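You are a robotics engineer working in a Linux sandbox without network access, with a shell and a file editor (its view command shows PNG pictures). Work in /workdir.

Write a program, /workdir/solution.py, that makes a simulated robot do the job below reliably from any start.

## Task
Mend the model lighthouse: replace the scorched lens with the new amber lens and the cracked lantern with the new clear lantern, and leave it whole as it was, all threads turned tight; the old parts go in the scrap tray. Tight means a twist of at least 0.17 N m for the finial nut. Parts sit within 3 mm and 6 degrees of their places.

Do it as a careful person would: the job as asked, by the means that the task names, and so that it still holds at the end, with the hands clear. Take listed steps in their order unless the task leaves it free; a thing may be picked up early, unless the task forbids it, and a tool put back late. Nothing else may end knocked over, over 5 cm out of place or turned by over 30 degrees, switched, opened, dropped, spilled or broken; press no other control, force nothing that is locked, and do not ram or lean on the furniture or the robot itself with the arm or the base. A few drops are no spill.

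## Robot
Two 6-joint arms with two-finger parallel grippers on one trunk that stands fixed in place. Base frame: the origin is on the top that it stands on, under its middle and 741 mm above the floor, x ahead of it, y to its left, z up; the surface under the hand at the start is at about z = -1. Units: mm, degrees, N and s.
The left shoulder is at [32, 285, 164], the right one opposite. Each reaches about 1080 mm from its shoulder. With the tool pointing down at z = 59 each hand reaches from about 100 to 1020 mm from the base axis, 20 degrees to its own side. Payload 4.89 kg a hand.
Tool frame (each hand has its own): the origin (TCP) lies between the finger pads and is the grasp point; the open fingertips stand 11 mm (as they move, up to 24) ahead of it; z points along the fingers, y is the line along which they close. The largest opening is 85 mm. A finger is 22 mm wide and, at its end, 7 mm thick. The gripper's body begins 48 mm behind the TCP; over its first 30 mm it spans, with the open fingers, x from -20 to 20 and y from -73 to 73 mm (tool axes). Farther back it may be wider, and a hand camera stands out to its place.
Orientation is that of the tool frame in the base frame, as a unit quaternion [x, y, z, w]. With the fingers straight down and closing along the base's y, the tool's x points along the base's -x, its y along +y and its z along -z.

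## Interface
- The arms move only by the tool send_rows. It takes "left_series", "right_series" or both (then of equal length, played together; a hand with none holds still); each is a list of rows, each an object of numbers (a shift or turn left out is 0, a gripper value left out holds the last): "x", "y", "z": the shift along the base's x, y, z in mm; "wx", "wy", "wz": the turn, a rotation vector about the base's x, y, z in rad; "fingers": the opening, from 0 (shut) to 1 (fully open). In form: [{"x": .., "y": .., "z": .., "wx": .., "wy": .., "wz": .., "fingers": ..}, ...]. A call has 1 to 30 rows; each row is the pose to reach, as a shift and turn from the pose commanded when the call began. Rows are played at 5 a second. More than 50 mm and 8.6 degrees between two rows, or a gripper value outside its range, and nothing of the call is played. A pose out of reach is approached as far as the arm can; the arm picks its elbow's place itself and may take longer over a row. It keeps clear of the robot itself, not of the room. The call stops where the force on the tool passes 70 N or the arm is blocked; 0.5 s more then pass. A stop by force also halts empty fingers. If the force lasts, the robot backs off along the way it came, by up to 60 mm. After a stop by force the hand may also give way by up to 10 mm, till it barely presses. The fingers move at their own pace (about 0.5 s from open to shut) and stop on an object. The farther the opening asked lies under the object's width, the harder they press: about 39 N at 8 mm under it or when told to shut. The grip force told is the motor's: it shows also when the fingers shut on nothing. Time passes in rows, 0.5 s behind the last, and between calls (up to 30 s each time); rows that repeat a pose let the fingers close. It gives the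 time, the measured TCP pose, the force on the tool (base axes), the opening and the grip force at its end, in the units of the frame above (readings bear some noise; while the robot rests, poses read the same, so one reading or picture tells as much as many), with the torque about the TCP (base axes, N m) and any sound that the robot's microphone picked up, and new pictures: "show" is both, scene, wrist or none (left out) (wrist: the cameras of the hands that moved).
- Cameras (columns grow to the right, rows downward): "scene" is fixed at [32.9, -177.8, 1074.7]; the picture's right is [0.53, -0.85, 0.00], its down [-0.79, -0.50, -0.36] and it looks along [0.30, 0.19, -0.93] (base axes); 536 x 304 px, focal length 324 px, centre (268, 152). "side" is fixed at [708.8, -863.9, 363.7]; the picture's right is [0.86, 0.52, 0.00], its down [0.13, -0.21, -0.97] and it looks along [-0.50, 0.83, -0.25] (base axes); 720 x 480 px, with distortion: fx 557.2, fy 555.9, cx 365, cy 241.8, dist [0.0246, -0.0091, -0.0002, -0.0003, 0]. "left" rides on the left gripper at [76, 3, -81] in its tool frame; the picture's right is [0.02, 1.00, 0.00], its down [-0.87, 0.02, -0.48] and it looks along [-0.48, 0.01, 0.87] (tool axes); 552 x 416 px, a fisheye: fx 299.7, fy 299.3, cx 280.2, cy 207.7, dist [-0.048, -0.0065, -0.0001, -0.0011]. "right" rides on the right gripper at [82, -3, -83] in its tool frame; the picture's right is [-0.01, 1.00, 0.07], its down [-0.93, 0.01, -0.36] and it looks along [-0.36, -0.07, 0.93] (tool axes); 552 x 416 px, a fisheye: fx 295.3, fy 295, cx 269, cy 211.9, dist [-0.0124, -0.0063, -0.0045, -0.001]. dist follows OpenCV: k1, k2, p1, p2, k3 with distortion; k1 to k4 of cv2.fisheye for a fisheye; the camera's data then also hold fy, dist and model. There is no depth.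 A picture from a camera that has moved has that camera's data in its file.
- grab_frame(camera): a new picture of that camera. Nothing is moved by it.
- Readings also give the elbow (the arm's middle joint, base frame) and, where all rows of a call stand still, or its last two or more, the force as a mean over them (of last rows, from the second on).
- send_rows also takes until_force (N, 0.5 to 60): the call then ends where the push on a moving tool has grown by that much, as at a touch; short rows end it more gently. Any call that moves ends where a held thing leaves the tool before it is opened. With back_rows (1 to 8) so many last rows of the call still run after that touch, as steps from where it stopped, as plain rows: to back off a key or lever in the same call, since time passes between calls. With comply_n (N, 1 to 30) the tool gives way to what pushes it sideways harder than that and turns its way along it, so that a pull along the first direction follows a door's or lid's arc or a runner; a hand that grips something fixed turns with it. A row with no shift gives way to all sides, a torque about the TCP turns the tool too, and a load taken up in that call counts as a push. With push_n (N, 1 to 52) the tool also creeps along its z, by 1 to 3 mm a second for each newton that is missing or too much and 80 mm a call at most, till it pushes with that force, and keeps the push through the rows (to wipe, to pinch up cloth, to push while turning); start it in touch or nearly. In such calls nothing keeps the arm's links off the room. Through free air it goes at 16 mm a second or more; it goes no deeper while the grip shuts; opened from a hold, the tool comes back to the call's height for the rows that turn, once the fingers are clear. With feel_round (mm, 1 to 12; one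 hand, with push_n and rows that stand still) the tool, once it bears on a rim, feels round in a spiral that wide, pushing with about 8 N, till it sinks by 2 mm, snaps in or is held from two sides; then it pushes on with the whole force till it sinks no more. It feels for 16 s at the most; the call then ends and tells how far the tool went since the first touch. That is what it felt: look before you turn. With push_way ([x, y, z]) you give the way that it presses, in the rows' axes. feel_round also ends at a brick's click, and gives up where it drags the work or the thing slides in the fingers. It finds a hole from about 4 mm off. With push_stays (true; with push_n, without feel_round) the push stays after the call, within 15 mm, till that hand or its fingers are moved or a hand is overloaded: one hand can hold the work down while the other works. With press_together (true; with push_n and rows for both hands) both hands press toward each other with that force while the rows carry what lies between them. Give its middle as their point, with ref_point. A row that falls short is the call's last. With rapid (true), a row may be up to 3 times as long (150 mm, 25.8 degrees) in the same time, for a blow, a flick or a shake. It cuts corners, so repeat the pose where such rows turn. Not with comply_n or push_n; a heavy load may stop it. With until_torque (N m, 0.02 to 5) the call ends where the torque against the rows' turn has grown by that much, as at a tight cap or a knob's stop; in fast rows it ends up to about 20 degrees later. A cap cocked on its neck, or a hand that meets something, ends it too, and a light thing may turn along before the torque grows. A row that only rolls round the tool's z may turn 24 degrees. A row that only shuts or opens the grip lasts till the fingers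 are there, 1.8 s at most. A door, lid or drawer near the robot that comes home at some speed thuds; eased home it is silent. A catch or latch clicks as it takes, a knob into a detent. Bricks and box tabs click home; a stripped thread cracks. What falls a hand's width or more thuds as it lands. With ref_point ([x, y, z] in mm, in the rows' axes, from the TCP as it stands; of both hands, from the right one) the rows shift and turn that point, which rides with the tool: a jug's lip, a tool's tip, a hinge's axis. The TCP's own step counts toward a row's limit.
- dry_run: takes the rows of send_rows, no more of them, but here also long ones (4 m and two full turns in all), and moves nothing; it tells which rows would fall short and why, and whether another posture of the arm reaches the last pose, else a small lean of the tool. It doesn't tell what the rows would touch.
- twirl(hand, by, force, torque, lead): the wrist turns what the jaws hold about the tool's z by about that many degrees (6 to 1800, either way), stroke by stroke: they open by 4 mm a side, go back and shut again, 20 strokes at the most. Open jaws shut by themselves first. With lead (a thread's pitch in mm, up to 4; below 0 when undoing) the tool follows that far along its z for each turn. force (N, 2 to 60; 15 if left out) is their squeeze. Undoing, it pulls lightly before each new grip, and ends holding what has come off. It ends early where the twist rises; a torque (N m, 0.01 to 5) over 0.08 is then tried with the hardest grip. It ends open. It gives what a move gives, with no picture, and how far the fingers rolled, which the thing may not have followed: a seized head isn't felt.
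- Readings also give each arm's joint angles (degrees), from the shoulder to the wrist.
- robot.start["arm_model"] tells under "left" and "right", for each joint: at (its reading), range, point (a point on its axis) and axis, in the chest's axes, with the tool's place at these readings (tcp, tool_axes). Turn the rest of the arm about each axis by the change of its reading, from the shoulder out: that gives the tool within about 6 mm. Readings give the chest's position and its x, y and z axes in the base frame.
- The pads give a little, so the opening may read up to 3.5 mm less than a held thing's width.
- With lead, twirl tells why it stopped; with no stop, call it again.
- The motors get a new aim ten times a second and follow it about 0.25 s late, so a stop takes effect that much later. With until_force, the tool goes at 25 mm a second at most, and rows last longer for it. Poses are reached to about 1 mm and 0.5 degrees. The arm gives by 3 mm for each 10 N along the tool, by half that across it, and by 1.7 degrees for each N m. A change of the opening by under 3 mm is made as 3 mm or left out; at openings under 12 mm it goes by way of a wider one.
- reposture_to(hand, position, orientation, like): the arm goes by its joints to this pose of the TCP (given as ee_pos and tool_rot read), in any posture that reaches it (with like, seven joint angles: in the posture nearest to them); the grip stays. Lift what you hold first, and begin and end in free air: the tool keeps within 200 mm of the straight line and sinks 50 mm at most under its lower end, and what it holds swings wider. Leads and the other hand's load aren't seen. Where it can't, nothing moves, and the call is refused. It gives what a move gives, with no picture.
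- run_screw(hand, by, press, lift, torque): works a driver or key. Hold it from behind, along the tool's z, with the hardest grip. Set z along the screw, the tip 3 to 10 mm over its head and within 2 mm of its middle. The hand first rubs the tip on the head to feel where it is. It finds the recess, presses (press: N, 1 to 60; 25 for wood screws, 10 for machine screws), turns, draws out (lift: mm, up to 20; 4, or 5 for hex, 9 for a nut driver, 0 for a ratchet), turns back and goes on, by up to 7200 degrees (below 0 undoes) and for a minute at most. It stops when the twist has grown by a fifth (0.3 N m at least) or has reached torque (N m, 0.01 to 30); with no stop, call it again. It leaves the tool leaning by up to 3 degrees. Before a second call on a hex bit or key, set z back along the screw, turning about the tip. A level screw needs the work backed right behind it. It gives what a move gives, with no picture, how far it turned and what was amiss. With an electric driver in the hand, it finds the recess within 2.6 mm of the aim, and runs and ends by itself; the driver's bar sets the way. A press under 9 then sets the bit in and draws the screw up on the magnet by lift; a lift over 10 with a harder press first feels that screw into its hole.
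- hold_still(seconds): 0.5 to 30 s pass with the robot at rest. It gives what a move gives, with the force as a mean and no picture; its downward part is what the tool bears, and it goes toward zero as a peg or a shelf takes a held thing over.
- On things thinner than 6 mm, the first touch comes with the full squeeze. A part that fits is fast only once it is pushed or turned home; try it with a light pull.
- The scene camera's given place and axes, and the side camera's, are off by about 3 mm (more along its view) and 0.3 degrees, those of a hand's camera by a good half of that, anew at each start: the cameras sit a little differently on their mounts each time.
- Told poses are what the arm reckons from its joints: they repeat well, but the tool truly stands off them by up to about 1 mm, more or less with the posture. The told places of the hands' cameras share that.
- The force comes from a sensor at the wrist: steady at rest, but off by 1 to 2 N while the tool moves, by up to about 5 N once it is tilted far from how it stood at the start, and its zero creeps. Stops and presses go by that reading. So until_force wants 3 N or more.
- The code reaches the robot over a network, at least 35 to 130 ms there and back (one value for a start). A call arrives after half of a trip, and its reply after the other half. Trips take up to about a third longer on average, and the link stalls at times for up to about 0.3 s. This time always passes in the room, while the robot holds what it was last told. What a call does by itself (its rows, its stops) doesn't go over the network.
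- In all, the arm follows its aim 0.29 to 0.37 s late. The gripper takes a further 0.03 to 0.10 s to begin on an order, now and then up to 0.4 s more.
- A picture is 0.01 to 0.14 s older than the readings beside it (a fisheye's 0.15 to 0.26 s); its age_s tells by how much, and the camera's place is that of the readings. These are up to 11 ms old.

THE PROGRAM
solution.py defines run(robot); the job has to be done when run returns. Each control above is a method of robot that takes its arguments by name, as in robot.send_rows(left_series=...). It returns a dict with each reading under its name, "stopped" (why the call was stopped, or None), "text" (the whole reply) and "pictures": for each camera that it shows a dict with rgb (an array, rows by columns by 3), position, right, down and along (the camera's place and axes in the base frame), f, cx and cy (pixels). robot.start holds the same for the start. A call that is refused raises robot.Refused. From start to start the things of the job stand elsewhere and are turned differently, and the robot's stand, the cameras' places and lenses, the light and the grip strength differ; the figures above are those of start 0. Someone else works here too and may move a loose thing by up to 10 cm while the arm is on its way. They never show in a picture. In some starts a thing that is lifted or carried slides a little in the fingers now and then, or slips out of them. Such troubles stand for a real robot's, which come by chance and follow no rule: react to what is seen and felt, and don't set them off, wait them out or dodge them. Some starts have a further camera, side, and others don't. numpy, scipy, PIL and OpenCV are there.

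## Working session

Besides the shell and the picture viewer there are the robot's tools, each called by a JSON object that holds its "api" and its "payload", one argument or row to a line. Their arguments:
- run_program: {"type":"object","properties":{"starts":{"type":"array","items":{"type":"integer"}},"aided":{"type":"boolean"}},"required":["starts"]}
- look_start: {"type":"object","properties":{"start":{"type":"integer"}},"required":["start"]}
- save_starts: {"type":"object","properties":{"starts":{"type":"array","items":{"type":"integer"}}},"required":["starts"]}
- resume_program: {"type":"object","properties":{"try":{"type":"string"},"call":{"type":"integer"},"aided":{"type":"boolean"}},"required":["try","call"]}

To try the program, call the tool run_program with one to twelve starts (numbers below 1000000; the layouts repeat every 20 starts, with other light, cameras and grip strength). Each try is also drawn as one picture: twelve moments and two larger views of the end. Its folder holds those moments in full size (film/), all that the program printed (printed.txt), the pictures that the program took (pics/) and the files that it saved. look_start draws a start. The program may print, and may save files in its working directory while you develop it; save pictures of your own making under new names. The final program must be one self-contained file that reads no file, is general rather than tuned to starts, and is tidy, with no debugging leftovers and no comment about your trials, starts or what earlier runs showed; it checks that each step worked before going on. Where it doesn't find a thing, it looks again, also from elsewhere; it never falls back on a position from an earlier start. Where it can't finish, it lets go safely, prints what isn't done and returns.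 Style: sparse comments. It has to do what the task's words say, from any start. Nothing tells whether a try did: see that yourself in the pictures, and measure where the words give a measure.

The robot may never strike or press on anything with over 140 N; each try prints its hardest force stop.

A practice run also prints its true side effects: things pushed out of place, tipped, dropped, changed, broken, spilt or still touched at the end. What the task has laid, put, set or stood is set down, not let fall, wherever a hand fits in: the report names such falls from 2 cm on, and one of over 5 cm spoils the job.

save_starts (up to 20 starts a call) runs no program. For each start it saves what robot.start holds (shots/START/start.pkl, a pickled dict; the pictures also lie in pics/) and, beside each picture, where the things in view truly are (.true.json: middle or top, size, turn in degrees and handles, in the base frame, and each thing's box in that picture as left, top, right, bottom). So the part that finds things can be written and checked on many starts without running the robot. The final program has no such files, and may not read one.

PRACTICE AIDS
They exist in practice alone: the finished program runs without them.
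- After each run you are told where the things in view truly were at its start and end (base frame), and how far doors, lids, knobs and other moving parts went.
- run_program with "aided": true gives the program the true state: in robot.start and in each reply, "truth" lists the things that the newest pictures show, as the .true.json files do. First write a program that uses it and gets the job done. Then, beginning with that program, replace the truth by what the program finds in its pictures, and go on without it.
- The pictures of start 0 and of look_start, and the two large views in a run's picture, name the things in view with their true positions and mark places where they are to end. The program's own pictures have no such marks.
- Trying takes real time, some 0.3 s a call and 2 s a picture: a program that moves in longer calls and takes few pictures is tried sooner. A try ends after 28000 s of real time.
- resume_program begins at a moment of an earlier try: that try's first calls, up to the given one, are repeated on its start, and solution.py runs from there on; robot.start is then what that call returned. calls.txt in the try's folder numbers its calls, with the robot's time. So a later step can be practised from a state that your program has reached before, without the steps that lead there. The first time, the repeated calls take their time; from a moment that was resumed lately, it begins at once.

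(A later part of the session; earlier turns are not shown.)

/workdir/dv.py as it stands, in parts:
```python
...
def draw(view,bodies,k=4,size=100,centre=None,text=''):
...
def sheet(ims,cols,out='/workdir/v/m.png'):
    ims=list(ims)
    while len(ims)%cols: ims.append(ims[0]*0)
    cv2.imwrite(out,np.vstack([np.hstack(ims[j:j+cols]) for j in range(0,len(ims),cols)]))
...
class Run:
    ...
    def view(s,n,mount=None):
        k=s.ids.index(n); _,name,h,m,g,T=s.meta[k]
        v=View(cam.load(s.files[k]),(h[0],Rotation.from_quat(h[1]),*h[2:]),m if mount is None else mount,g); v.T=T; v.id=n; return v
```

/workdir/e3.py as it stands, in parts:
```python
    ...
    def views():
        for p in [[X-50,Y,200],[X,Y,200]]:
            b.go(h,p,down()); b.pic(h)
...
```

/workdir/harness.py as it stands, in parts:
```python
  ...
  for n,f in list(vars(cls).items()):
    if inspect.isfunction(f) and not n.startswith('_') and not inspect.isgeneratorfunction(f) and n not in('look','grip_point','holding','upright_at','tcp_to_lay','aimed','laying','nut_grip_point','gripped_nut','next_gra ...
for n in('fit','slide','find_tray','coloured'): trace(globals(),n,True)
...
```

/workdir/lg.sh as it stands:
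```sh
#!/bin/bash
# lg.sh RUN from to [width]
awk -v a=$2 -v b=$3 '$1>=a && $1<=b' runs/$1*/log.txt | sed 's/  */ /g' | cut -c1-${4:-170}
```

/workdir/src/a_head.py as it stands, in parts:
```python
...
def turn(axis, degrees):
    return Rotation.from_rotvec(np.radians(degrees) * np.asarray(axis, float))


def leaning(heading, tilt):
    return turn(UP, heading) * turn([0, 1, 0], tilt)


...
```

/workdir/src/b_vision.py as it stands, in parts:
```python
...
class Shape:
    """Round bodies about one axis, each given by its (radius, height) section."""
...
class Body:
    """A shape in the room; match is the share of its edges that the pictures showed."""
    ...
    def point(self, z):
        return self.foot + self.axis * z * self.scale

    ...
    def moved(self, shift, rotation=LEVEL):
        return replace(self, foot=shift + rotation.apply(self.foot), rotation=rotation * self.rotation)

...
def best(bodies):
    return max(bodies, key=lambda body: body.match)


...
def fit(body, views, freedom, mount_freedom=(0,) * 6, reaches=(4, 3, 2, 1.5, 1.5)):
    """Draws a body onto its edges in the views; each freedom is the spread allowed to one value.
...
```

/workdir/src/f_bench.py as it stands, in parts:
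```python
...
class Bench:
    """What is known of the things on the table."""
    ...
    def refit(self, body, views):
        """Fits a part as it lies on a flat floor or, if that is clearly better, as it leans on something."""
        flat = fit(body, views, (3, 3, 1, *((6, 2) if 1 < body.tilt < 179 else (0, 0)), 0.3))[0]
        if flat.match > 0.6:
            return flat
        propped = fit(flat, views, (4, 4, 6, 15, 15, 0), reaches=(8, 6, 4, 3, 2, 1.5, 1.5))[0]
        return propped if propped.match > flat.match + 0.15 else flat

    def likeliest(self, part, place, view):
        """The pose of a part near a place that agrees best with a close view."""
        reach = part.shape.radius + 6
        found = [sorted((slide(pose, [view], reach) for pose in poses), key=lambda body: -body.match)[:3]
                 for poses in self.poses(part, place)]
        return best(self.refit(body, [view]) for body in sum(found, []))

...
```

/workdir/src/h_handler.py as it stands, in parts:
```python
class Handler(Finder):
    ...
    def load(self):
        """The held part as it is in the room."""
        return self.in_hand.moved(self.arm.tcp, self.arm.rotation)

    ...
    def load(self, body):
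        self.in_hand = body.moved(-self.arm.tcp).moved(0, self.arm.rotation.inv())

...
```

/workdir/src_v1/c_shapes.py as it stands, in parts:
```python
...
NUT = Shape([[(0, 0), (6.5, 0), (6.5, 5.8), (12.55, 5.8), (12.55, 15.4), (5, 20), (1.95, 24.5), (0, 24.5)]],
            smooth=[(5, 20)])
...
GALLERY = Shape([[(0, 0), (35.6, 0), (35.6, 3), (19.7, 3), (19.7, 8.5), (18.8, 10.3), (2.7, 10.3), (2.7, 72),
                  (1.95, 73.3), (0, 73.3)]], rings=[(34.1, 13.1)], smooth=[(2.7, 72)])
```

```bash
cd /workdir && ./lg.sh 048_start69 440 542 200 | grep -v "> r" | head -120
```

```text
 441 539.6 recognise finial nut B([387.91 -42.24 -5.88] s1.006 t38.2 m0.79) [V434,V441] 5 
 441 539.6 slide [V441] -> B([387.75 -41.01 -5.88] s1.006 t38.2 m0.67)
 441 539.6 fit [V434,V441] -> [B([387.97 -42.13 -4.98] s1.006 t38.7 m0.82),[0. 0. 0. 0. 0. 0.]]
 441 539.6 coloured . -> True
 441 539.6 <- recognise B([387.97 -42.13 -4.98] s1.006 t38.7 m0.82)
 441 539.6 lower_round finial nut [392.53 -57.84 18.76] 30 
 444 543.2 recognise finial nut B([387.97 -42.13 -4.98] s1.006 t38.7 m0.82) [V434,V441,V444] 5 
 444 543.2 slide [V444] -> B([387.92 -42.18 -4.98] s1.006 t38.7 m0.62)
 444 543.2 fit [V434,V441,V444] -> [B([387.99 -42.12 -4.87] s1.006 t39.1 m0.78),[0. 0. 0. 0. 0. 0.]]
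 444 543.2 coloured . -> True
 444 543.2 <- recognise B([387.99 -42.12 -4.87] s1.006 t39.1 m0.78)
 444 543.2 shut_on finial nut 25.25 
 445 544.5 note_load finial nut B([387.99 -42.12 -4.87] s1.006 t39.1 m0.78) 
 447 545.6 fit [V447] -> [B([388.29 -42.54 -4.86] s1.006 t39.1 m0.61),[0. 0. 0. 0. 0. 0.]]
 447 545.6 load B([388.29 -42.54 -4.86] s1.006 t39.1 m0.61) mid [390.51 -50. 4.69] in hand [-1.36 -0. 28.3 ] finial nut@447 [390.0, -47.0, 2.0] z[-19.0, 23.0] yaw-126.0 tilt140
 448 547.1 <- pick_up False
 448 547.1 set_aside 
 448 547.1 set_down . 
 448 547.1 layings finial nut [ 0.16 -0. -0.99] 
 448 547.1 <- layings [[48.34,34.73],[1.16,-9.27],[50.66,-53.27]]
 448 547.1 layings finial nut [ 0.69 0. -0.72] 
 448 547.1 <- layings [[5.50,-44.00],[44.00,-0.00]]
 448 547.1 layings finial nut [ 0.24 0. -0.97] 
 448 547.1 <- layings [[1.75,-14.00],[51.25,-58.00],[47.75,30.00]]
 448 547.1 layings finial nut [ 0.96 0. -0.28] 
 448 547.1 <- layings [[47.75,-30.00],[92.00,16.00]]
 448 547.1 layings finial nut [0.97 0. 0.24] 
 448 547.1 <- layings [[91.75,-14.00],[51.50,-60.00],[145.62,37.00]]
 448 547.1 layings finial nut [-0.69 -0. -0.72] 
 448 547.1 <- layings [[44.00,0.00],[95.75,-46.00]]
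 448 547.1 layings finial nut [-0.96 0. -0.28] 
 448 547.1 <- layings [[149.37,-67.00],[47.75,30.00],[92.00,-16.00]]
 448 547.1 layings finial nut [-0.24 0. -0.97] 
 448 547.1 <- layings [[1.75,14.00],[47.75,-30.00]]
 448 547.1 layings finial nut [ 0.28 -0. -0.96] 
 448 547.1 <- layings [[2.00,-16.00],[51.50,-60.00],[47.50,28.00]]
 448 547.1 layings finial nut [ 0.69 0. -0.72] 
 448 547.1 <- layings [[5.50,-44.00],[44.00,-0.00]]
 448 547.1 layings finial nut [ 0.24 0. -0.97] 
 448 547.1 <- layings [[1.75,-14.00],[51.25,-58.00],[47.75,30.00]]
 448 547.1 layings finial nut [ 0.96 0. -0.28] 
 448 547.1 <- layings [[92.00,16.00],[47.75,-30.00]]
 448 547.1 layings finial nut [0.97 0. 0.24] 
 448 547.1 <- layings [[91.75,-14.00],[51.50,-60.00],[145.62,37.00]]
 448 547.1 layings finial nut [-0.69 0. -0.72] 
 448 547.1 <- layings [[44.00,0.00],[95.75,-46.00]]
 448 547.1 layings finial nut [-0.96 0. -0.28] 
 448 547.1 <- layings [[47.75,30.00],[149.37,-67.00],[92.00,-16.00]]
 448 547.1 layings finial nut [-0.24 0. -0.97] 
 448 547.1 <- layings [[1.75,14.00],[47.75,-30.00]]
 448 547.1 layings finial nut [ 0.28 0. -0.96] 
 448 547.1 <- layings [[51.50,-60.00],[2.00,-16.00],[47.50,28.00]]
 448 547.1 layings finial nut [ 0.69 0. -0.72] 
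 448 547.1 <- layings [[5.50,-44.00],[44.00,-0.00]]
 448 547.1 layings finial nut [ 0.24 0. -0.97] 
 448 547.1 <- layings [[1.75,-14.00],[51.25,-58.00],[47.75,30.00]]
 448 547.1 layings finial nut [ 0.96 0. -0.28] 
 448 547.1 <- layings [[92.00,16.00],[47.75,-30.00]]
 448 547.1 layings finial nut [0.97 0. 0.24] 
 448 547.1 <- layings [[91.75,-14.00],[51.50,-60.00],[145.62,37.00]]
 448 547.1 layings finial nut [-0.69 0. -0.72] 
 448 547.1 <- layings [[44.00,0.00],[95.75,-46.00]]
 448 547.1 layings finial nut [-0.96 0. -0.28] 
 448 547.1 <- layings [[47.75,30.00],[149.37,-67.00],[92.00,-16.00]]
 448 547.1 layings finial nut [-0.24 0. -0.97] 
 448 547.1 <- layings [[1.75,14.00],[47.75,-30.00]]
 448 547.1 layings finial nut [ 0.28 0. -0.96] 
 448 547.1 <- layings [[2.00,-16.00],[51.50,-60.00],[47.50,28.00]]
 448 547.1 layings finial nut [ 0.69 0. -0.72] 
 448 547.1 <- layings [[5.50,-44.00],[44.00,-0.00]]
 448 547.1 layings finial nut [ 0.24 0. -0.97] 
 448 547.1 <- layings [[1.75,-14.00],[51.25,-58.00],[47.75,30.00]]
 448 547.1 layings finial nut [ 0.96 0. -0.28] 
 448 547.1 <- layings [[92.00,16.00],[47.75,-30.00]]
 448 547.1 layings finial nut [0.97 0. 0.24] 
 448 547.1 <- layings [[91.75,-14.00],[51.50,-60.00],[145.62,37.00]]
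 448 547.1 layings finial nut [-0.69 -0. -0.72] 
 448 547.1 <- layings [[44.00,0.00],[95.75,-46.00]]
 448 547.1 layings finial nut [-0.96 -0. -0.28] 
 448 547.1 <- layings [[47.75,30.00],[149.37,-67.00],[92.00,-16.00]]
 448 547.1 layings finial nut [-0.24 -0. -0.97] 
 448 547.1 <- layings [[1.75,14.00],[47.75,-30.00]]
 448 547.1 layings finial nut [ 0.28 -0. -0.96] 
 448 547.1 <- layings [[51.50,-60.00],[2.00,-16.00],[47.50,28.00]]
 448 547.1 layings finial nut [ 0.69 0. -0.72] 
 448 547.1 <- layings [[5.50,-44.00],[44.00,-0.00]]
 448 547.1 layings finial nut [ 0.24 0. -0.97] 
 448 547.1 <- layings [[1.75,-14.00],[51.25,-58.00],[47.75,30.00]]
 448 547.1 layings finial nut [ 0.96 -0. -0.28] 
 448 547.1 <- layings [[92.00,16.00],[47.75,-30.00]]
 448 547.1 layings finial nut [ 0.97 -0. 0.24] 
 448 547.1 <- layings [[91.75,-14.00],[51.50,-60.00],[145.62,37.00]]
 448 547.1 layings finial nut [-0.69 -0. -0.72] 
 448 547.1 <- layings [[44.00,0.00],[95.75,-46.00]]
 448 547.1 layings finial nut [-0.96 0. -0.28] 
 448 547.1 <- layings [[47.75,30.00],[149.37,-67.00],[92.00,-16.00]]
 448 547.1 layings finial nut [-0.24 -0. -0.97] 
 448 547.1 <- layings [[1.75,14.00],[47.75,-30.00]]
 448 547.1 layings finial nut [ 0.28 -0. -0.96] 
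 448 547.1 <- layings [[51.50,-60.00],[2.00,-16.00],[47.50,28.00]]
 448 547.1 layings finial nut [ 0.69 0. -0.72] 
 448 547.1 <- layings [[5.50,-44.00],[44.00,-0.00]]
 448 547.1 layings finial nut [ 0.24 0. -0.97] 
 448 547.1 <- layings [[1.75,-14.00],[51.25,-58.00],[47.75,30.00]]
 448 547.1 layings finial nut [ 0.96 0. -0.28] 
 448 547.1 <- layings [[92.00,16.00],[47.75,-30.00]]
 448 547.1 layings finial nut [0.97 0. 0.24] 
 448 547.1 <- layings [[51.50,-60.00],[91.75,-14.00],[145.62,37.00]]
 448 547.1 layings finial nut [-0.69 -0. -0.72] 
 448 547.1 <- layings [[44.00,0.00],[95.75,-46.00]]
 448 547.1 layings finial nut [-0.96 -0. -0.28] 
 448 547.1 <- layings [[47.75,30.00],[149.37,-67.00],[92.00,-16.00]]
 448 547.1 layings finial nut [-0.24 -0. -0.97] 
 448 547.1 <- layings [[1.75,14.00],[47.75,-30.00]]
 448 547.1 layings finial nut [ 0.28 0. -0.96] 
 448 547.1 <- layings [[51.50,-60.00],[2.00,-16.00],[47.50,28.00]]
 448 547.1 layings finial nut [ 0.69 -0. -0.72] 
 448 547.1 <- layings [[5.50,-44.00],[44.00,-0.00]]
 448 547.1 layings finial nut [ 0.24 -0. -0.97] 
 448 547.1 <- layings [[1.75,-14.00],[51.25,-58.00],[47.75,30.00]]
```

```bash
cd /workdir && sed -i "s/'aimed','laying',/'aimed','layings',/" harness.py && cat > lg.sh <<'E'
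#!/bin/bash
# lg.sh RUN from to [width]
awk -v a=$2 -v b=$3 '$1>=a && $1<=b' runs/$1*/log.txt | grep -v layings | sed 's/  */ /g; s/,\[0. 0. 0. 0. 0. 0.\]\]//' | cut -d' ' -f2,4- | cut -c1-${4:-170} | head -${5:-90}
E
./lg.sh 048_start69 472 542 150 200| grep -v "check_load\|coloured\|slide\|touch_down\|fit \[" | head -70
```

```text
473 load B([403.4 -71.52 -5.48] s1.009 t0.0 m0.73) mid [403.4 -71.52 6.87] in hand [-0.39 0.11 27.58] finial nut@473 [403.0, -71.0, 4.0] z[-9.0, 16.0]
474 > r 3 [404.1, -72.1, 61.5] j7 -79.8 F [1.3, -0.1, -0.7] Tz -0.02 w 25.5 g 52.0 
474 <- pick_up True
474 put_on_rod 73.30 70.30 
474 find_tower 52.58 {'back': 45}
474 travel [258.97 4.19 212.5 ] 109.28 {'opening': None}
475 > r 5 [403.7, -72.3, 232.7] j7 -79.7 F [1.3, -0.1, -1.0] Tz 0.0 w 25.5 g 51.9 
476 > r 5 [258.3, 4.6, 232.2] j7 -60.9 F [1.3, -0.5, -0.8] Tz 0.01 w 25.5 g 51.9 
477 > r 1 [259.8, 4.3, 213.1] j7 -61.1 F [1.3, -0.2, -0.1] Tz 0.02 w 25.5 g 51.5 
479 spot_tower [V479] 14 
479 <- spot_tower True
479 <- find_tower V479
479 tower B([273.84 -38.68 86.23] s1.006 t0.0 m0.61) table -7.3 mount [ 0.88 1.47 0.03 -0.26 -0.02 -0.26] lighthouse tower@479 [274.0, -37.0, 75.0] z[
480 load B([259.76 5.03 185.42] s1.009 t0.5 m0.78) mid [259.66 5.01 197.77] in hand [-0.64 -0.11 27.58] finial nut@480 [259.0, 5.0, 195.0] z[182.0, 20
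481 > r 2 [274.3, -39.1, 201.9] j7 -66.4 F [1.3, 0.1, -0.7] Tz 0.01 w 25.5 g 51.3 
483 spot_tower [V479,V483] 3 
483 <- spot_tower True
483 peck 109.28 [0,3.50] 79.30 63.30 
484 load B([273.96 -38.77 174.31] s1.009 t0.6 m0.71) mid [273.87 -38.7 186.67] in hand [-0.23 0.23 27.59] finial nut@484 [274.0, -38.0, 183.0] z[171.0
485 > r 3 {'until_force': 4} [271.3, -40.3, 192.9] j7 -67.1 F [1.7, 0.2, -0.5] Tz 0.0 w 25.5 g 51.8 
487 > r 1 [270.3, -39.1, 193.0] j7 -66.7 F [1.6, -0.6, -0.1] Tz 0.02 w 25.5 g 52.1 
488 > r 1 [271.4, -39.9, 193.6] j7 -66.5 F [1.0, -0.1, -0.7] Tz 0.01 w 25.5 g 52.0 
489 > r 1 [271.5, -39.8, 193.2] j7 -66.9 F [1.0, -0.7, -0.6] Tz 0.01 w 25.5 g 51.6 
490 > r 1 [269.8, -40.0, 192.7] j7 -66.4 F [1.0, -0.8, -0.3] Tz 0.01 w 25.5 g 51.9 
491 > r 8 {'until_force': 4} [269.6, -40.0, 189.0] j7 -66.4 F [0.6, -0.7, 0.1] Tz 0.01 w 25.5 g 51.7 stopped in row 4 (right hand): the force on the t
491 foot over gallery 74.68 over table 168.68
491 <- peck 74.68
494 > r 1 [270.1, -39.9, 192.2] j7 -66.4 F [1.2, -0.5, -0.4] Tz 0.02 w 25.5 g 52.1 
494 peck 109.28 [0,0] 77.30 53.80 
496 load B([269.88 -38.93 162.76] s1.014 t0.6 m0.71) mid [269.77 -38.86 175.18] in hand [-1.26 0.21 29.04] finial nut@496 [270.0, -39.0, 173.0] z[161.
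497 > r 1 [274.4, -39.6, 191.7] j7 -67.0 F [0.8, -0.2, -0.3] Tz 0.01 w 25.5 g 51.7 
498 > r 12 {'until_force': 4} [274.3, -39.7, 190.1] j7 -67.0 F [1.2, -0.6, 0.5] Tz 0.0 w 25.5 g 51.8 stopped in row 3 (right hand): the force on the t
498 foot over gallery 74.33 over table 168.34
498 <- peck 74.33
499 > r 1 [274.2, -39.8, 193.1] j7 -67.0 F [1.3, -0.4, -0.6] Tz 0.0 w 25.5 g 52.2 
499 peck 109.28 [0,0] 77.30 53.80 
501 load B([273.77 -38.46 163.97] s1.014 t0.5 m0.70) mid [273.68 -38.49 176.39] in hand [-1.43 0.01 29.04] finial nut@501 [274.0, -39.0, 174.0] z[162.
502 > r 12 {'until_force': 4} [274.3, -39.7, 190.1] j7 -67.0 F [1.8, -0.2, 1.0] Tz 0.01 w 25.5 g 51.6 stopped in row 4 (right hand): the force on the 
502 foot over gallery 74.33 over table 168.34
502 <- peck 74.33
503 > r 1 [274.3, -39.7, 193.0] j7 -67.0 F [1.3, -0.4, -0.7] Tz 0.01 w 25.5 g 51.5 
503 peck 109.28 [1,0] 77.30 53.80 
505 load B([273.7 -38.42 163.87] s1.014 t0.5 m0.70) mid [273.6 -38.46 176.29] in hand [-1.3 0.14 29.04] finial nut@505 [274.0, -39.0, 174.0] z[162.0, 
506 > r 1 [275.3, -40.6, 192.8] j7 -67.4 F [0.9, -0.6, -0.5] Tz 0.01 w 25.5 g 51.7 
507 > r 1 [274.4, -40.9, 192.5] j7 -66.9 F [0.9, -0.7, -0.2] Tz 0.0 w 25.5 g 52.4 
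508 > r 12 {'until_force': 4} [274.3, -40.9, 190.2] j7 -66.9 F [1.0, 0.3, 0.7] Tz 0.0 w 25.5 g 51.6 stopped in row 4 (right hand): the force on the to
508 foot over gallery 74.42 over table 168.43
508 <- peck 74.42
509 > r 1 [274.2, -41.0, 192.6] j7 -66.9 F [1.6, -0.6, -0.6] Tz 0.0 w 25.5 g 51.9 
509 peck 109.28 [-1,0] 77.30 53.80 
511 load B([273.79 -40.02 163.56] s1.014 t0.6 m0.72) mid [273.67 -39.96 175.98] in hand [-1.24 0.11 29.04] finial nut@511 [274.0, -41.0, 174.0] z[161.
512 > r 1 [273.9, -39.2, 192.1] j7 -67.0 F [1.4, -0.7, -0.5] Tz 0.01 w 25.5 g 51.4 
513 > r 12 {'until_force': 4} [274.2, -39.3, 190.0] j7 -66.9 F [1.2, -0.1, 0.7] Tz 0.01 w 25.5 g 51.8 stopped in row 4 (right hand): the force on the 
513 foot over gallery 74.23 over table 168.24
513 <- peck 74.23
514 > r 1 [275.1, -39.1, 192.4] j7 -67.0 F [1.6, -0.9, -0.6] Tz 0.01 w 25.5 g 52.3 
514 peck 109.28 [0,1] 77.30 53.80 
516 load B([274.36 -37.75 163.27] s1.014 t0.5 m0.65) mid [274.26 -37.8 175.69] in hand [-1.45 0.34 29.04] finial nut@516 [275.0, -39.0, 174.0] z[161.0
517 > r 1 [273.1, -40.4, 192.3] j7 -67.2 F [1.7, -0.6, -0.1] Tz 0.0 w 25.5 g 51.9 
518 > r 1 [274.1, -40.3, 193.0] j7 -66.8 F [1.3, -0.5, 0.2] Tz 0.0 w 25.5 g 51.9 
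519 > r 12 {'until_force': 4} [273.8, -40.3, 190.0] j7 -66.8 F [1.6, -0.4, 1.0] Tz 0.01 w 25.5 g 52.3 stopped in row 4 (right hand): the force on the 
519 foot over gallery 74.22 over table 168.23
519 <- peck 74.22
520 > r 1 [273.7, -40.3, 192.7] j7 -66.8 F [1.3, -0.5, -0.8] Tz 0.0 w 25.5 g 51.5 
520 peck 109.28 [0,-1] 77.30 53.80 
522 load B([273.28 -39.28 163.56] s1.014 t0.6 m0.66) mid [273.17 -39.23 175.98] in hand [-1.28 0.1 29.04] finial nut@522 [273.0, -40.0, 174.0] z[161.0
523 > r 1 [274.8, -39.5, 192.2] j7 -67.0 F [1.6, -0.2, -0.7] Tz 0.02 w 25.5 g 51.3 
524 > r 1 [275.8, -39.4, 192.9] j7 -67.3 F [1.1, -0.5, -0.6] Tz 0.01 w 25.5 g 51.6 
525 > r 1 [275.6, -39.3, 192.6] j7 -66.8 F [1.1, -0.5, -0.3] Tz 0.01 w 25.5 g 52.1 
526 > r 12 {'until_force': 4} [275.7, -39.1, 190.1] j7 -66.9 F [1.6, -0.1, 0.7] Tz 0.02 w 25.5 g 51.7 stopped in row 4 (right hand): the force on the 
```

```bash
cd /workdir && ./lg.sh 048_start69 476 1050 260 5000 | grep "load B\|tower B\|<- peck\|put_on_rod" | sed 's/mid \[[^]]*\]//; s/finial nut@//; s/lighthouse tower@//' | cut -c1-170 | head -64; cat dv.py
```

```text
479 tower B([273.84 -38.68 86.23] s1.006 t0.0 m0.61) table -7.3 mount [ 0.88 1.47 0.03 -0.26 -0.02 -0.26] 479 [274.0, -37.0, 75.0] z[-9.0, 159.0] yaw-78.0 tilt0 479 [259.
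480 load B([259.76 5.03 185.42] s1.009 t0.5 m0.78)  in hand [-0.64 -0.11 27.58] 480 [259.0, 5.0, 195.0] z[182.0, 207.0] yaw-121.0 tilt180
484 load B([273.96 -38.77 174.31] s1.009 t0.6 m0.71)  in hand [-0.23 0.23 27.59] 484 [274.0, -38.0, 183.0] z[171.0, 196.0] yaw-121.0 tilt180
491 <- peck 74.68
496 load B([269.88 -38.93 162.76] s1.014 t0.6 m0.71)  in hand [-1.26 0.21 29.04] 496 [270.0, -39.0, 173.0] z[161.0, 186.0] yaw-120.0 tilt180
498 <- peck 74.33
501 load B([273.77 -38.46 163.97] s1.014 t0.5 m0.70)  in hand [-1.43 0.01 29.04] 501 [274.0, -39.0, 174.0] z[162.0, 187.0] yaw-120.0 tilt180
502 <- peck 74.33
505 load B([273.7 -38.42 163.87] s1.014 t0.5 m0.70)  in hand [-1.3 0.14 29.04] 505 [274.0, -39.0, 174.0] z[162.0, 187.0] yaw-120.0 tilt180
508 <- peck 74.42
511 load B([273.79 -40.02 163.56] s1.014 t0.6 m0.72)  in hand [-1.24 0.11 29.04] 511 [274.0, -41.0, 174.0] z[161.0, 186.0] yaw-120.0 tilt180
513 <- peck 74.23
516 load B([274.36 -37.75 163.27] s1.014 t0.5 m0.65)  in hand [-1.45 0.34 29.04] 516 [275.0, -39.0, 174.0] z[161.0, 186.0] yaw-120.0 tilt180
519 <- peck 74.22
522 load B([273.28 -39.28 163.56] s1.014 t0.6 m0.66)  in hand [-1.28 0.1 29.04] 522 [273.0, -40.0, 174.0] z[161.0, 186.0] yaw-120.0 tilt180
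526 <- peck 74.33
529 load B([274.91 -38.04 163.96] s1.014 t0.5 m0.69)  in hand [-1.22 0.1 29.04] 529 [275.0, -39.0, 174.0] z[162.0, 187.0] yaw-120.0 tilt180
534 <- peck 73.63
537 load B([274.41 -40.72 163.16] s1.014 t0.5 m0.71)  in hand [-0.93 0.08 29.04] 537 [275.0, -41.0, 173.0] z[161.0, 186.0] yaw-120.0 tilt180
542 <- peck 74.34
542 !! TROUBLE in put_on_rod : the finial nut did not go onto the tower
549 load B([403.91 -71.03 42.27] s1.014 t0.3 m0.65)  in hand [-1.44 0.03 29.04] 549 [404.0, -72.0, 53.0] z[40.0, 65.0] yaw-126.0 tilt180
570 load B([404.28 -72.69 -5.51] s1.008 t0.0 m0.76)  in hand [-0.2 0.05 27.61] 570 [404.0, -72.0, 4.0] z[-9.0, 16.0] yaw-125.0 tilt180
601 load B([404.51 -73.79 -5.64] s1.007 t0.0 m0.61)  in hand [ 0.36 0.32 28.04] 601 [404.0, -73.0, 4.0] z[-9.0, 16.0] yaw-126.0 tilt180
602 put_on_rod 73.30 70.30 
607 tower B([273.76 -38.12 86.3 ] s1.006 t0.0 m0.77) table -7.3 mount [ 0.88 1.47 0.03 -0.26 -0.02 -0.26] 607 [274.0, -37.0, 75.0] z[-9.0, 159.0] yaw-78.0 tilt0 607 [313.
608 load B([313.16 -16.58 184.86] s1.007 t0.1 m0.65)  in hand [ 0.25 0.08 28.04] 608 [313.0, -16.0, 194.0] z[181.0, 206.0] yaw-126.0 tilt180
612 load B([273.36 -38.32 173.55] s1.007 t1.1 m0.60)  in hand [ 0.52 -0.04 28.35] 612 [273.0, -38.0, 183.0] z[170.0, 195.0] yaw-126.0 tilt180
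615 <- peck 75.50
620 load B([273.41 -34.67 162.2 ] s1.010 t0.6 m0.54)  in hand [-0.91 0.24 30.61] 620 [272.0, -35.0, 174.0] z[161.0, 186.0] yaw-126.0 tilt180
622 <- peck 73.05
625 load B([273.65 -37.87 162.29] s1.010 t1.1 m0.51)  in hand [-1.12 0.18 30.61] 625 [272.0, -38.0, 174.0] z[161.0, 186.0] yaw-126.0 tilt180
626 <- peck 73.15
629 load B([273.74 -38.03 162.29] s1.010 t1.1 m0.50)  in hand [-1.26 0.25 30.6 ] 629 [272.0, -38.0, 174.0] z[161.0, 186.0] yaw-126.0 tilt180
631 <- peck 73.16
634 load B([272.66 -39.15 162.1 ] s1.010 t0.5 m0.51)  in hand [-1.04 0.29 30.6 ] 634 [271.0, -40.0, 174.0] z[161.0, 186.0] yaw-126.0 tilt180
637 <- peck 73.06
640 load B([274.4 -38.06 162.39] s1.010 t1.1 m0.53)  in hand [-0.99 0.1 30.6 ] 640 [273.0, -39.0, 174.0] z[161.0, 186.0] yaw-126.0 tilt180
642 <- peck 73.07
645 load B([273.46 -37.3 162.3 ] s1.010 t0.5 m0.53)  in hand [-0.97 0.16 30.6 ] 645 [272.0, -38.0, 174.0] z[161.0, 186.0] yaw-126.0 tilt180
648 <- peck 73.36
651 load B([274.43 -39.3 162.39] s1.010 t1.1 m0.56)  in hand [-0.86 0.01 30.6 ] 651 [273.0, -40.0, 174.0] z[161.0, 186.0] yaw-126.0 tilt180
655 <- peck 72.36
658 load B([271.34 -39.45 161.9 ] s1.010 t1.0 m0.55)  in hand [-1.01 0.13 30.6 ] 658 [270.0, -40.0, 174.0] z[161.0, 186.0] yaw-126.0 tilt180
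660 <- peck 73.07
660 !! TROUBLE in put_on_rod : the finial nut did not go onto the tower
667 load B([403.67 -71.76 42.52] s1.010 t0.4 m0.62)  in hand [-0.98 0.32 30.6 ] 667 [402.0, -72.0, 54.0] z[42.0, 67.0] yaw-126.0 tilt179
688 load B([402.85 -71.59 -5.78] s1.007 t0.0 m0.63)  in hand [ 0.43 0.31 28.68] 688 [402.0, -71.0, 4.0] z[-9.0, 16.0] yaw-126.0 tilt180
689 put_on_rod 73.30 70.30 
694 tower B([273.62 -37.93 86.3 ] s1.006 t0.0 m0.73) table -7.3 mount [ 0.88 1.47 0.03 -0.26 -0.02 -0.26] 694 [274.0, -37.0, 75.0] z[-9.0, 159.0] yaw-78.0 tilt0 694 [312.
695 load B([311.98 -15.91 184.42] s1.007 t0.3 m0.57)  in hand [ 1.05 0.33 28.68] 695 [312.0, -15.0, 192.0] z[180.0, 205.0] yaw-121.0 tilt180
699 load B([273.88 -38.15 174.12] s1.007 t0.3 m0.60)  in hand [ 0.99 0.24 28.68] 699 [274.0, -38.0, 182.0] z[170.0, 195.0] yaw-121.0 tilt180
706 <- peck 76.69
711 load B([273.16 -34.13 162.37] s1.010 t0.2 m0.58)  in hand [-0.9 0.09 32.13] 711 [271.0, -35.0, 174.0] z[161.0, 186.0] yaw-121.0 tilt180
714 <- peck 73.16
717 load B([273.49 -38.55 162.47] s1.010 t0.2 m0.59)  in hand [-1.03 0.24 32.13] 717 [272.0, -39.0, 174.0] z[161.0, 186.0] yaw-121.0 tilt180
718 <- peck 73.26
721 load B([273.42 -38.59 162.47] s1.010 t0.2 m0.56)  in hand [-1.04 0.42 32.13] 721 [272.0, -39.0, 174.0] z[161.0, 186.0] yaw-121.0 tilt180
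726 <- peck 73.36
729 load B([273.35 -38.51 162.57] s1.010 t0.2 m0.56)  in hand [-0.93 0.57 32.13] 729 [272.0, -39.0, 174.0] z[161.0, 186.0] yaw-121.0 tilt180
734 <- peck 73.36
737 load B([274.02 -37.77 162.57] s1.010 t0.2 m0.57)  in hand [-0.7 0.4 32.13] 737 [273.0, -38.0, 174.0] z[161.0, 186.0] yaw-121.0 tilt180
741 <- peck 73.16
744 load B([273.22 -37.64 162.67] s1.010 t0.2 m0.55)  in hand [-0.93 0.41 32.13] 744 [272.0, -38.0, 174.0] z[162.0, 187.0] yaw-121.0 tilt180
import glob,cam
for f in sorted(glob.glob('/workdir/src/*.py')): exec(compile(open(f).read(),f,'exec'))
def draw(view,bodies,k=4,size=100,centre=None,text=''):
    c=view.project(bodies[0].middle) if centre is None else np.array(centre,float)
    M=np.array([[k,0,k*(size/2-c[0])],[0,k,k*(size/2-c[1])]])
    im=cv2.warpAffine(view.rgb[:,:,::-1].copy(),M,(int(size*k),int(size*k)),flags=cv2.INTER_CUBIC)
    for b in bodies:
        _,px,n,_=b.outline(view)
        if not len(px): continue
        o,s=nearest_edges(view,px,n,1.5)
        for p,ok in zip(px,(abs(o)<.8)&(s>4)):
            cv2.circle(im,tuple(int(round(v)) for v in M@np.r_[p,1]),1,(0,255,0) if ok else (255,0,255),-1)
    cv2.putText(im,text,(3,14),0,0.45,(0,255,255),1)
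    return im
def sheet(ims,cols,out='/workdir/v/m.png'):
    ims=list(ims)
    while len(ims)%cols: ims.append(ims[0]*0)
    cv2.imwrite(out,np.vstack([np.hstack(ims[j:j+cols]) for j in range(0,len(ims),cols)]))
import pickle,os
np.set_printoptions(precision=2,suppress=True,linewidth=170)
class Run:
    def __init__(s,name):
        s.dir=sorted(glob.glob(f'/workdir/runs/{name}*'))[-1]; s.meta=pickle.load(open(s.dir+'/views.pkl','rb'))
        s.files=[f for f in sorted(glob.glob(s.dir+'/pics/*.png')) if f.endswith(('left.png','right.png')) and not os.path.basename(f).startswith('000')]
        s.ids=[m[0] for m in s.meta]; s.files=s.files[len(s.files)-len(s.ids):]
    def view(s,n,mount=None):
        k=s.ids.index(n); _,name,h,m,g,T=s.meta[k]
        v=View(cam.load(s.files[k]),(h[0],Rotation.from_quat(h[1]),*h[2:]),m if mount is None else mount,g); v.T=T; v.id=n; return v
```

```bash
cd /workdir; ./lg.sh 048_start69 428 441 220 | grep -v "> r" | head -12; cat > t10.py <<'E'
from dv import *
R=Run('048_start69')
b=Body(NUT,np.array([387.99,-42.12,-4.87]),1.006)
def flipped(b): return replace(b,foot=b.point(b.shape.height),rotation=b.rotation*turn([0,1,0],180))
B=Bench(); B.gallery=Body(GALLERY,np.array([273.84,-38.68,86.23]),1.006)
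v=R.view(434); b=B.likeliest(B.nut,np.array([390,-48,-7.3]),v); print(b.tilt,b.heading,b.match,b.middle)
ims=[];ims2=[]
for ids in ([434],[434,441],[434,441,444],[447]):
    V=[R.view(n) for n in ids]
    a=B.refit(b,V); f=best(B.refit(flipped(a).moved(k*a.axis),V) for k in (-6,-3,0))
    print(ids,a.tilt,a.match,a.middle,a.bottom,'|',f.tilt,f.match,f.middle,f.bottom)
    ims.append(draw(V[-1],[a],4,90,text='%d %.2f'%(ids[-1],a.match))); ims2.append(draw(V[-1],[f],4,90,text='%.2f'%f.match))
sheet(ims+ims2,4)
E
python3 t10.py
```

```text
429 sightings [finial nut,V429] -> [B([383.19 -42.22 13. ] s1.006 t141.0 m0.64),B([ 287. -263.91 17. ] s1.006 t141.0 m0.38)] finial nut@429 [389.0, -47.0, 2.0] z[-19.0, 23.0] yaw-125.0 tilt141
429 hover finial nut [387.07 -48.93 -7.38] 
429 employ . 
429 handiest . finial nut 
430 <- handiest P([387.07 -48.93 21.17] y43 p0 w25 c0)
430 travel [387.07 -48.93 111.17] 42.87 {'opening': np.float64(41.25032464369579)}
434 likeliest [finial nut,[387.07 -48.93 -7.38],V434] -> B([387.91 -42.24 -5.88] s1.006 t38.2 m0.79) finial nut@434 [389.0, -47.0, 2.0] z[-19.0, 23.0] yaw-125.0 tilt141
434 coloured . -> True
434 <- find V434
434 handiest . finial nut 
435 <- handiest P([392.55 -57.85 17.91] y107 p30 w25 c8)
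435 travel [392.55 -57.85 147.91] 106.58 30 
44.00319739336326 -140.13731971750818 0.18092522025108337 [383.69 -62.19   6.13]
[434] 44.01346422088327 0.18003587424755096 [383.79 -62.65   6.11] -7.325175409610877 | 135.99363650199527 0.15749195218086243 [384.29 -62.9    6.12] -4.928610460543553
[434, 441] 44.002336308293245 0.1489429771900177 [384.07 -62.48   6.13] -7.304415365277172 | 136.0350778544297 0.18696177005767822 [384.83 -62.49   6.18] -4.870739291367348
[434, 441, 444] 44.001967939245326 0.19384798407554626 [384.46 -62.33   6.15] -7.2852342658978895 | 136.04717171287808 0.17424263060092926 [384.95 -62.12   6.22] -4.8229122970475515
[447] 43.96597080622257 0.16476911306381226 [385.3  -62.73   6.14] -7.291983079808151 | 136.01680432971793 0.15400177240371704 [387.04 -61.33   3.98] -7.064748741822658
```

View /workdir/v/m.png

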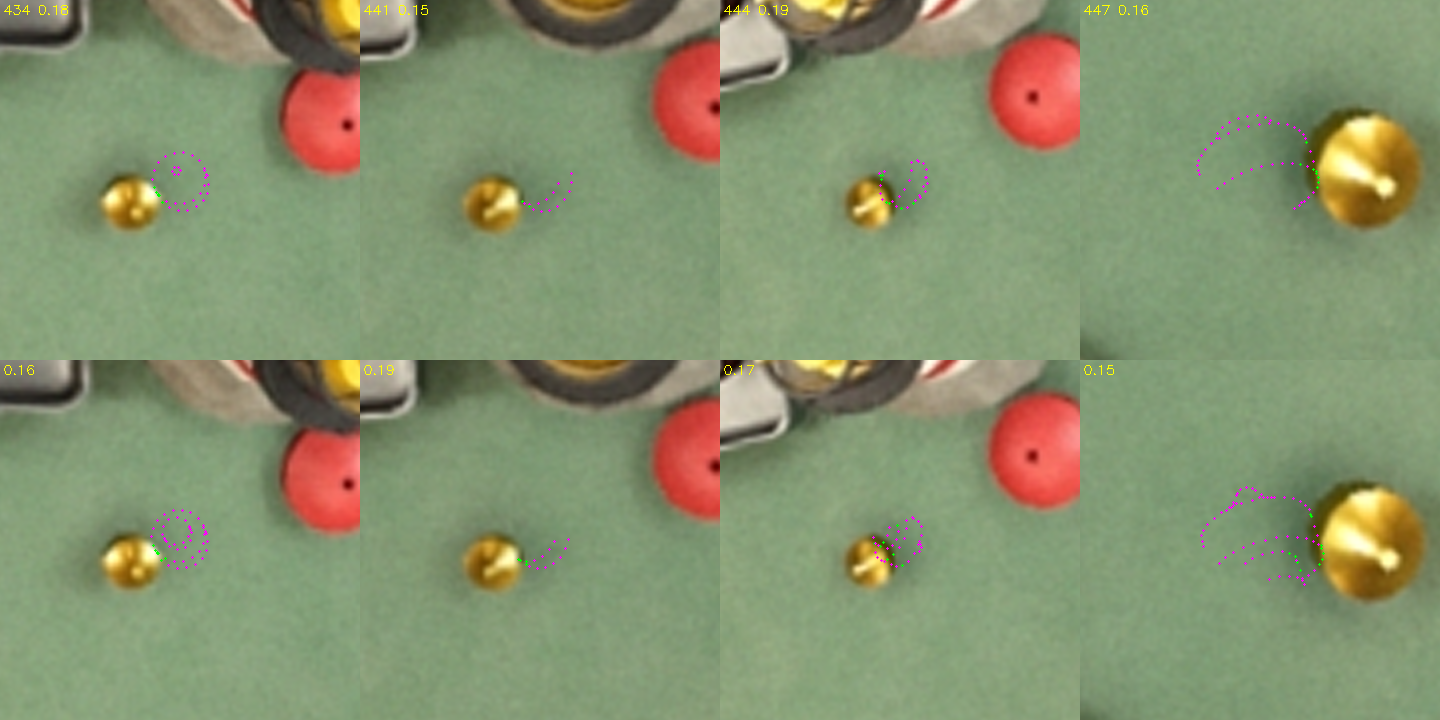

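```bash
cd /workdir && ls runs/048_start69/pics/*.png | wc -l; ls runs/048_start69/pics/*.png | sed -n '1,7p;$p'; python3 -c "
import pickle;print(len(pickle.load(open('runs/048_start69/views.pkl','rb'))))"
```

```text
224
runs/048_start69/pics/000_left.png
runs/048_start69/pics/000_right.png
runs/048_start69/pics/000_scene.png
runs/048_start69/pics/000_side.png
runs/048_start69/pics/006_right.png
runs/048_start69/pics/009_right.png
runs/048_start69/pics/013_right.png
runs/048_start69/pics/992_right.png
220
```

```bash
cd /workdir && sed -i "s|sorted(glob.glob(s.dir+'/pics/\*.png'))|sorted(glob.glob(s.dir+'/pics/*.png'),key=lambda f:int(os.path.basename(f).split('_')[0]))|" dv.py && python3 t10.py
```

```text
140.8199721161172 109.32200411301922 0.7906655669212341 [388.73 -48.3    3.48]
[434] 140.70629240259296 0.7911163568496704 [388.88 -48.19   3.32] -7.453184327055993 | 38.84199307343948 0.8089887499809265 [390.2  -49.37   3.33] -10.363527611484322
[434, 441] 140.4710217142902 0.8318390250205994 [389.53 -47.74   2.31] -8.439147661403485 | 39.39676897342524 0.8105921745300293 [390.06 -49.59   4.7 ] -8.966796138055829
[434, 441, 444] 140.53737290443303 0.7608661651611328 [389.53 -47.73   2.27] -8.49676737890066 | 39.41622319129462 0.794424831867218 [390.03 -49.48   4.57] -9.110705369489796
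[447] 140.84971128104098 0.4657619595527649 [390.05 -49.68   2.89] -7.903700692029135 | 40.1497580096535 0.6524057984352112 [390.51 -49.99   4.69] -8.945878791792142
```

View /workdir/v/m.png

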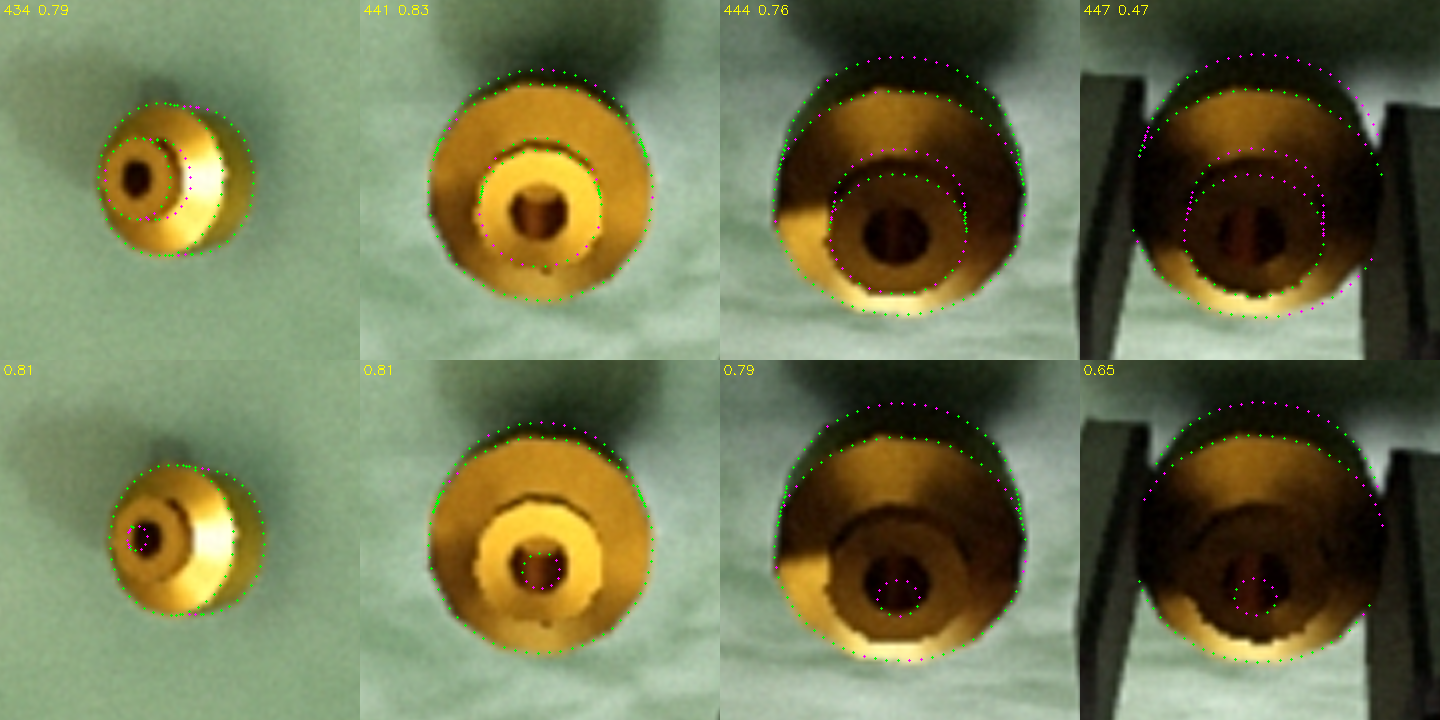

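```bash
cd /workdir && cat > t11.py <<'E'
from dv import *
R=Run('048_start69')
B=Bench(); B.gallery=Body(GALLERY,np.array([273.84,-38.68,86.23]),1.006)
v=R.view(434); b=B.likeliest(B.nut,np.array([390,-48,-7.3]),v)
V=[R.view(n) for n in (434,441,444)]
ids=[n for n in R.ids if 455<n<472]; print(ids)
W=[R.view(n) for n in ids[-3:]]
c=Body(NUT,np.array([403.4,-71.5,16.]),1.006,leaning(0,180))
def shape(h,nr,nz,sz=5.8,tz=15.4): return Shape([[(0,8),(h,8),(h,0),(nr,0),(nr,nz),(12.55,sz),(12.55,tz),(5,20),(1.95,24.5),(0,24.5)]],smooth=[(5,20),(h,8)])
def sc(p):
    s=shape(*p); r=[best(fit(replace(x,shape=s).moved(k*x.axis),vs,(3,3,3,6,2,0.3))[0] for k in (-1,0,1)) for x,vs in ((b,V),(c,W))]
    return r
p=[3.0,6.5,2.6,5.8,15.4]
for it in range(2):
  for k in range(5):
    res=[]
    for d in (-1,-.6,-.3,0,.3,.6,1):
        q=list(p); q[k]=round(q[k]+d,2); res.append((round(sum(x.match for x in sc(q))/2,3),q))
    p=max(res)[1]; print([r[0] for r in res],p)
r=sc(p); print([(x.tilt,x.match,x.bottom) for x in r])
sheet([draw(v,[r[0]],4,90) for v in V]+[draw(v,[r[1]],4,90) for v in W],3)
E
python3 t11.py
```

```text
[458, 463, 467, 470]
[0.72, 0.728, 0.758, 0.778, 0.774, 0.716, 0.681] [3.0, 6.5, 2.6, 5.8, 15.4]
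[0.678, 0.686, 0.715, 0.778, 0.85, 0.781, 0.687] [3.0, 6.8, 2.6, 5.8, 15.4]
[0.837, 0.831, 0.837, 0.85, 0.865, 0.888, 0.888] [3.0, 6.8, 3.6, 5.8, 15.4]
[0.791, 0.852, 0.88, 0.888, 0.884, 0.869, 0.84] [3.0, 6.8, 3.6, 5.8, 15.4]
[0.858, 0.874, 0.882, 0.888, 0.889, 0.888, 0.877] [3.0, 6.8, 3.6, 5.8, 15.7]
[0.823, 0.824, 0.854, 0.889, 0.867, 0.812, 0.78] [3.0, 6.8, 3.6, 5.8, 15.7]
[0.677, 0.71, 0.818, 0.889, 0.8, 0.672, 0.646] [3.0, 6.8, 3.6, 5.8, 15.7]
[0.846, 0.871, 0.89, 0.889, 0.884, 0.87, 0.854] [3.0, 6.8, 3.3, 5.8, 15.7]
[0.762, 0.839, 0.875, 0.89, 0.889, 0.872, 0.842] [3.0, 6.8, 3.3, 5.8, 15.7]
[0.872, 0.883, 0.893, 0.89, 0.882, 0.872, 0.852] [3.0, 6.8, 3.3, 5.8, 15.4]
[(np.float64(141.19251157271688), 0.8719057440757751, np.float64(-8.625781687096527)), (np.float64(179.81873441318902), 0.9146409034729004, np.float64(-8.182256174780758))]
```

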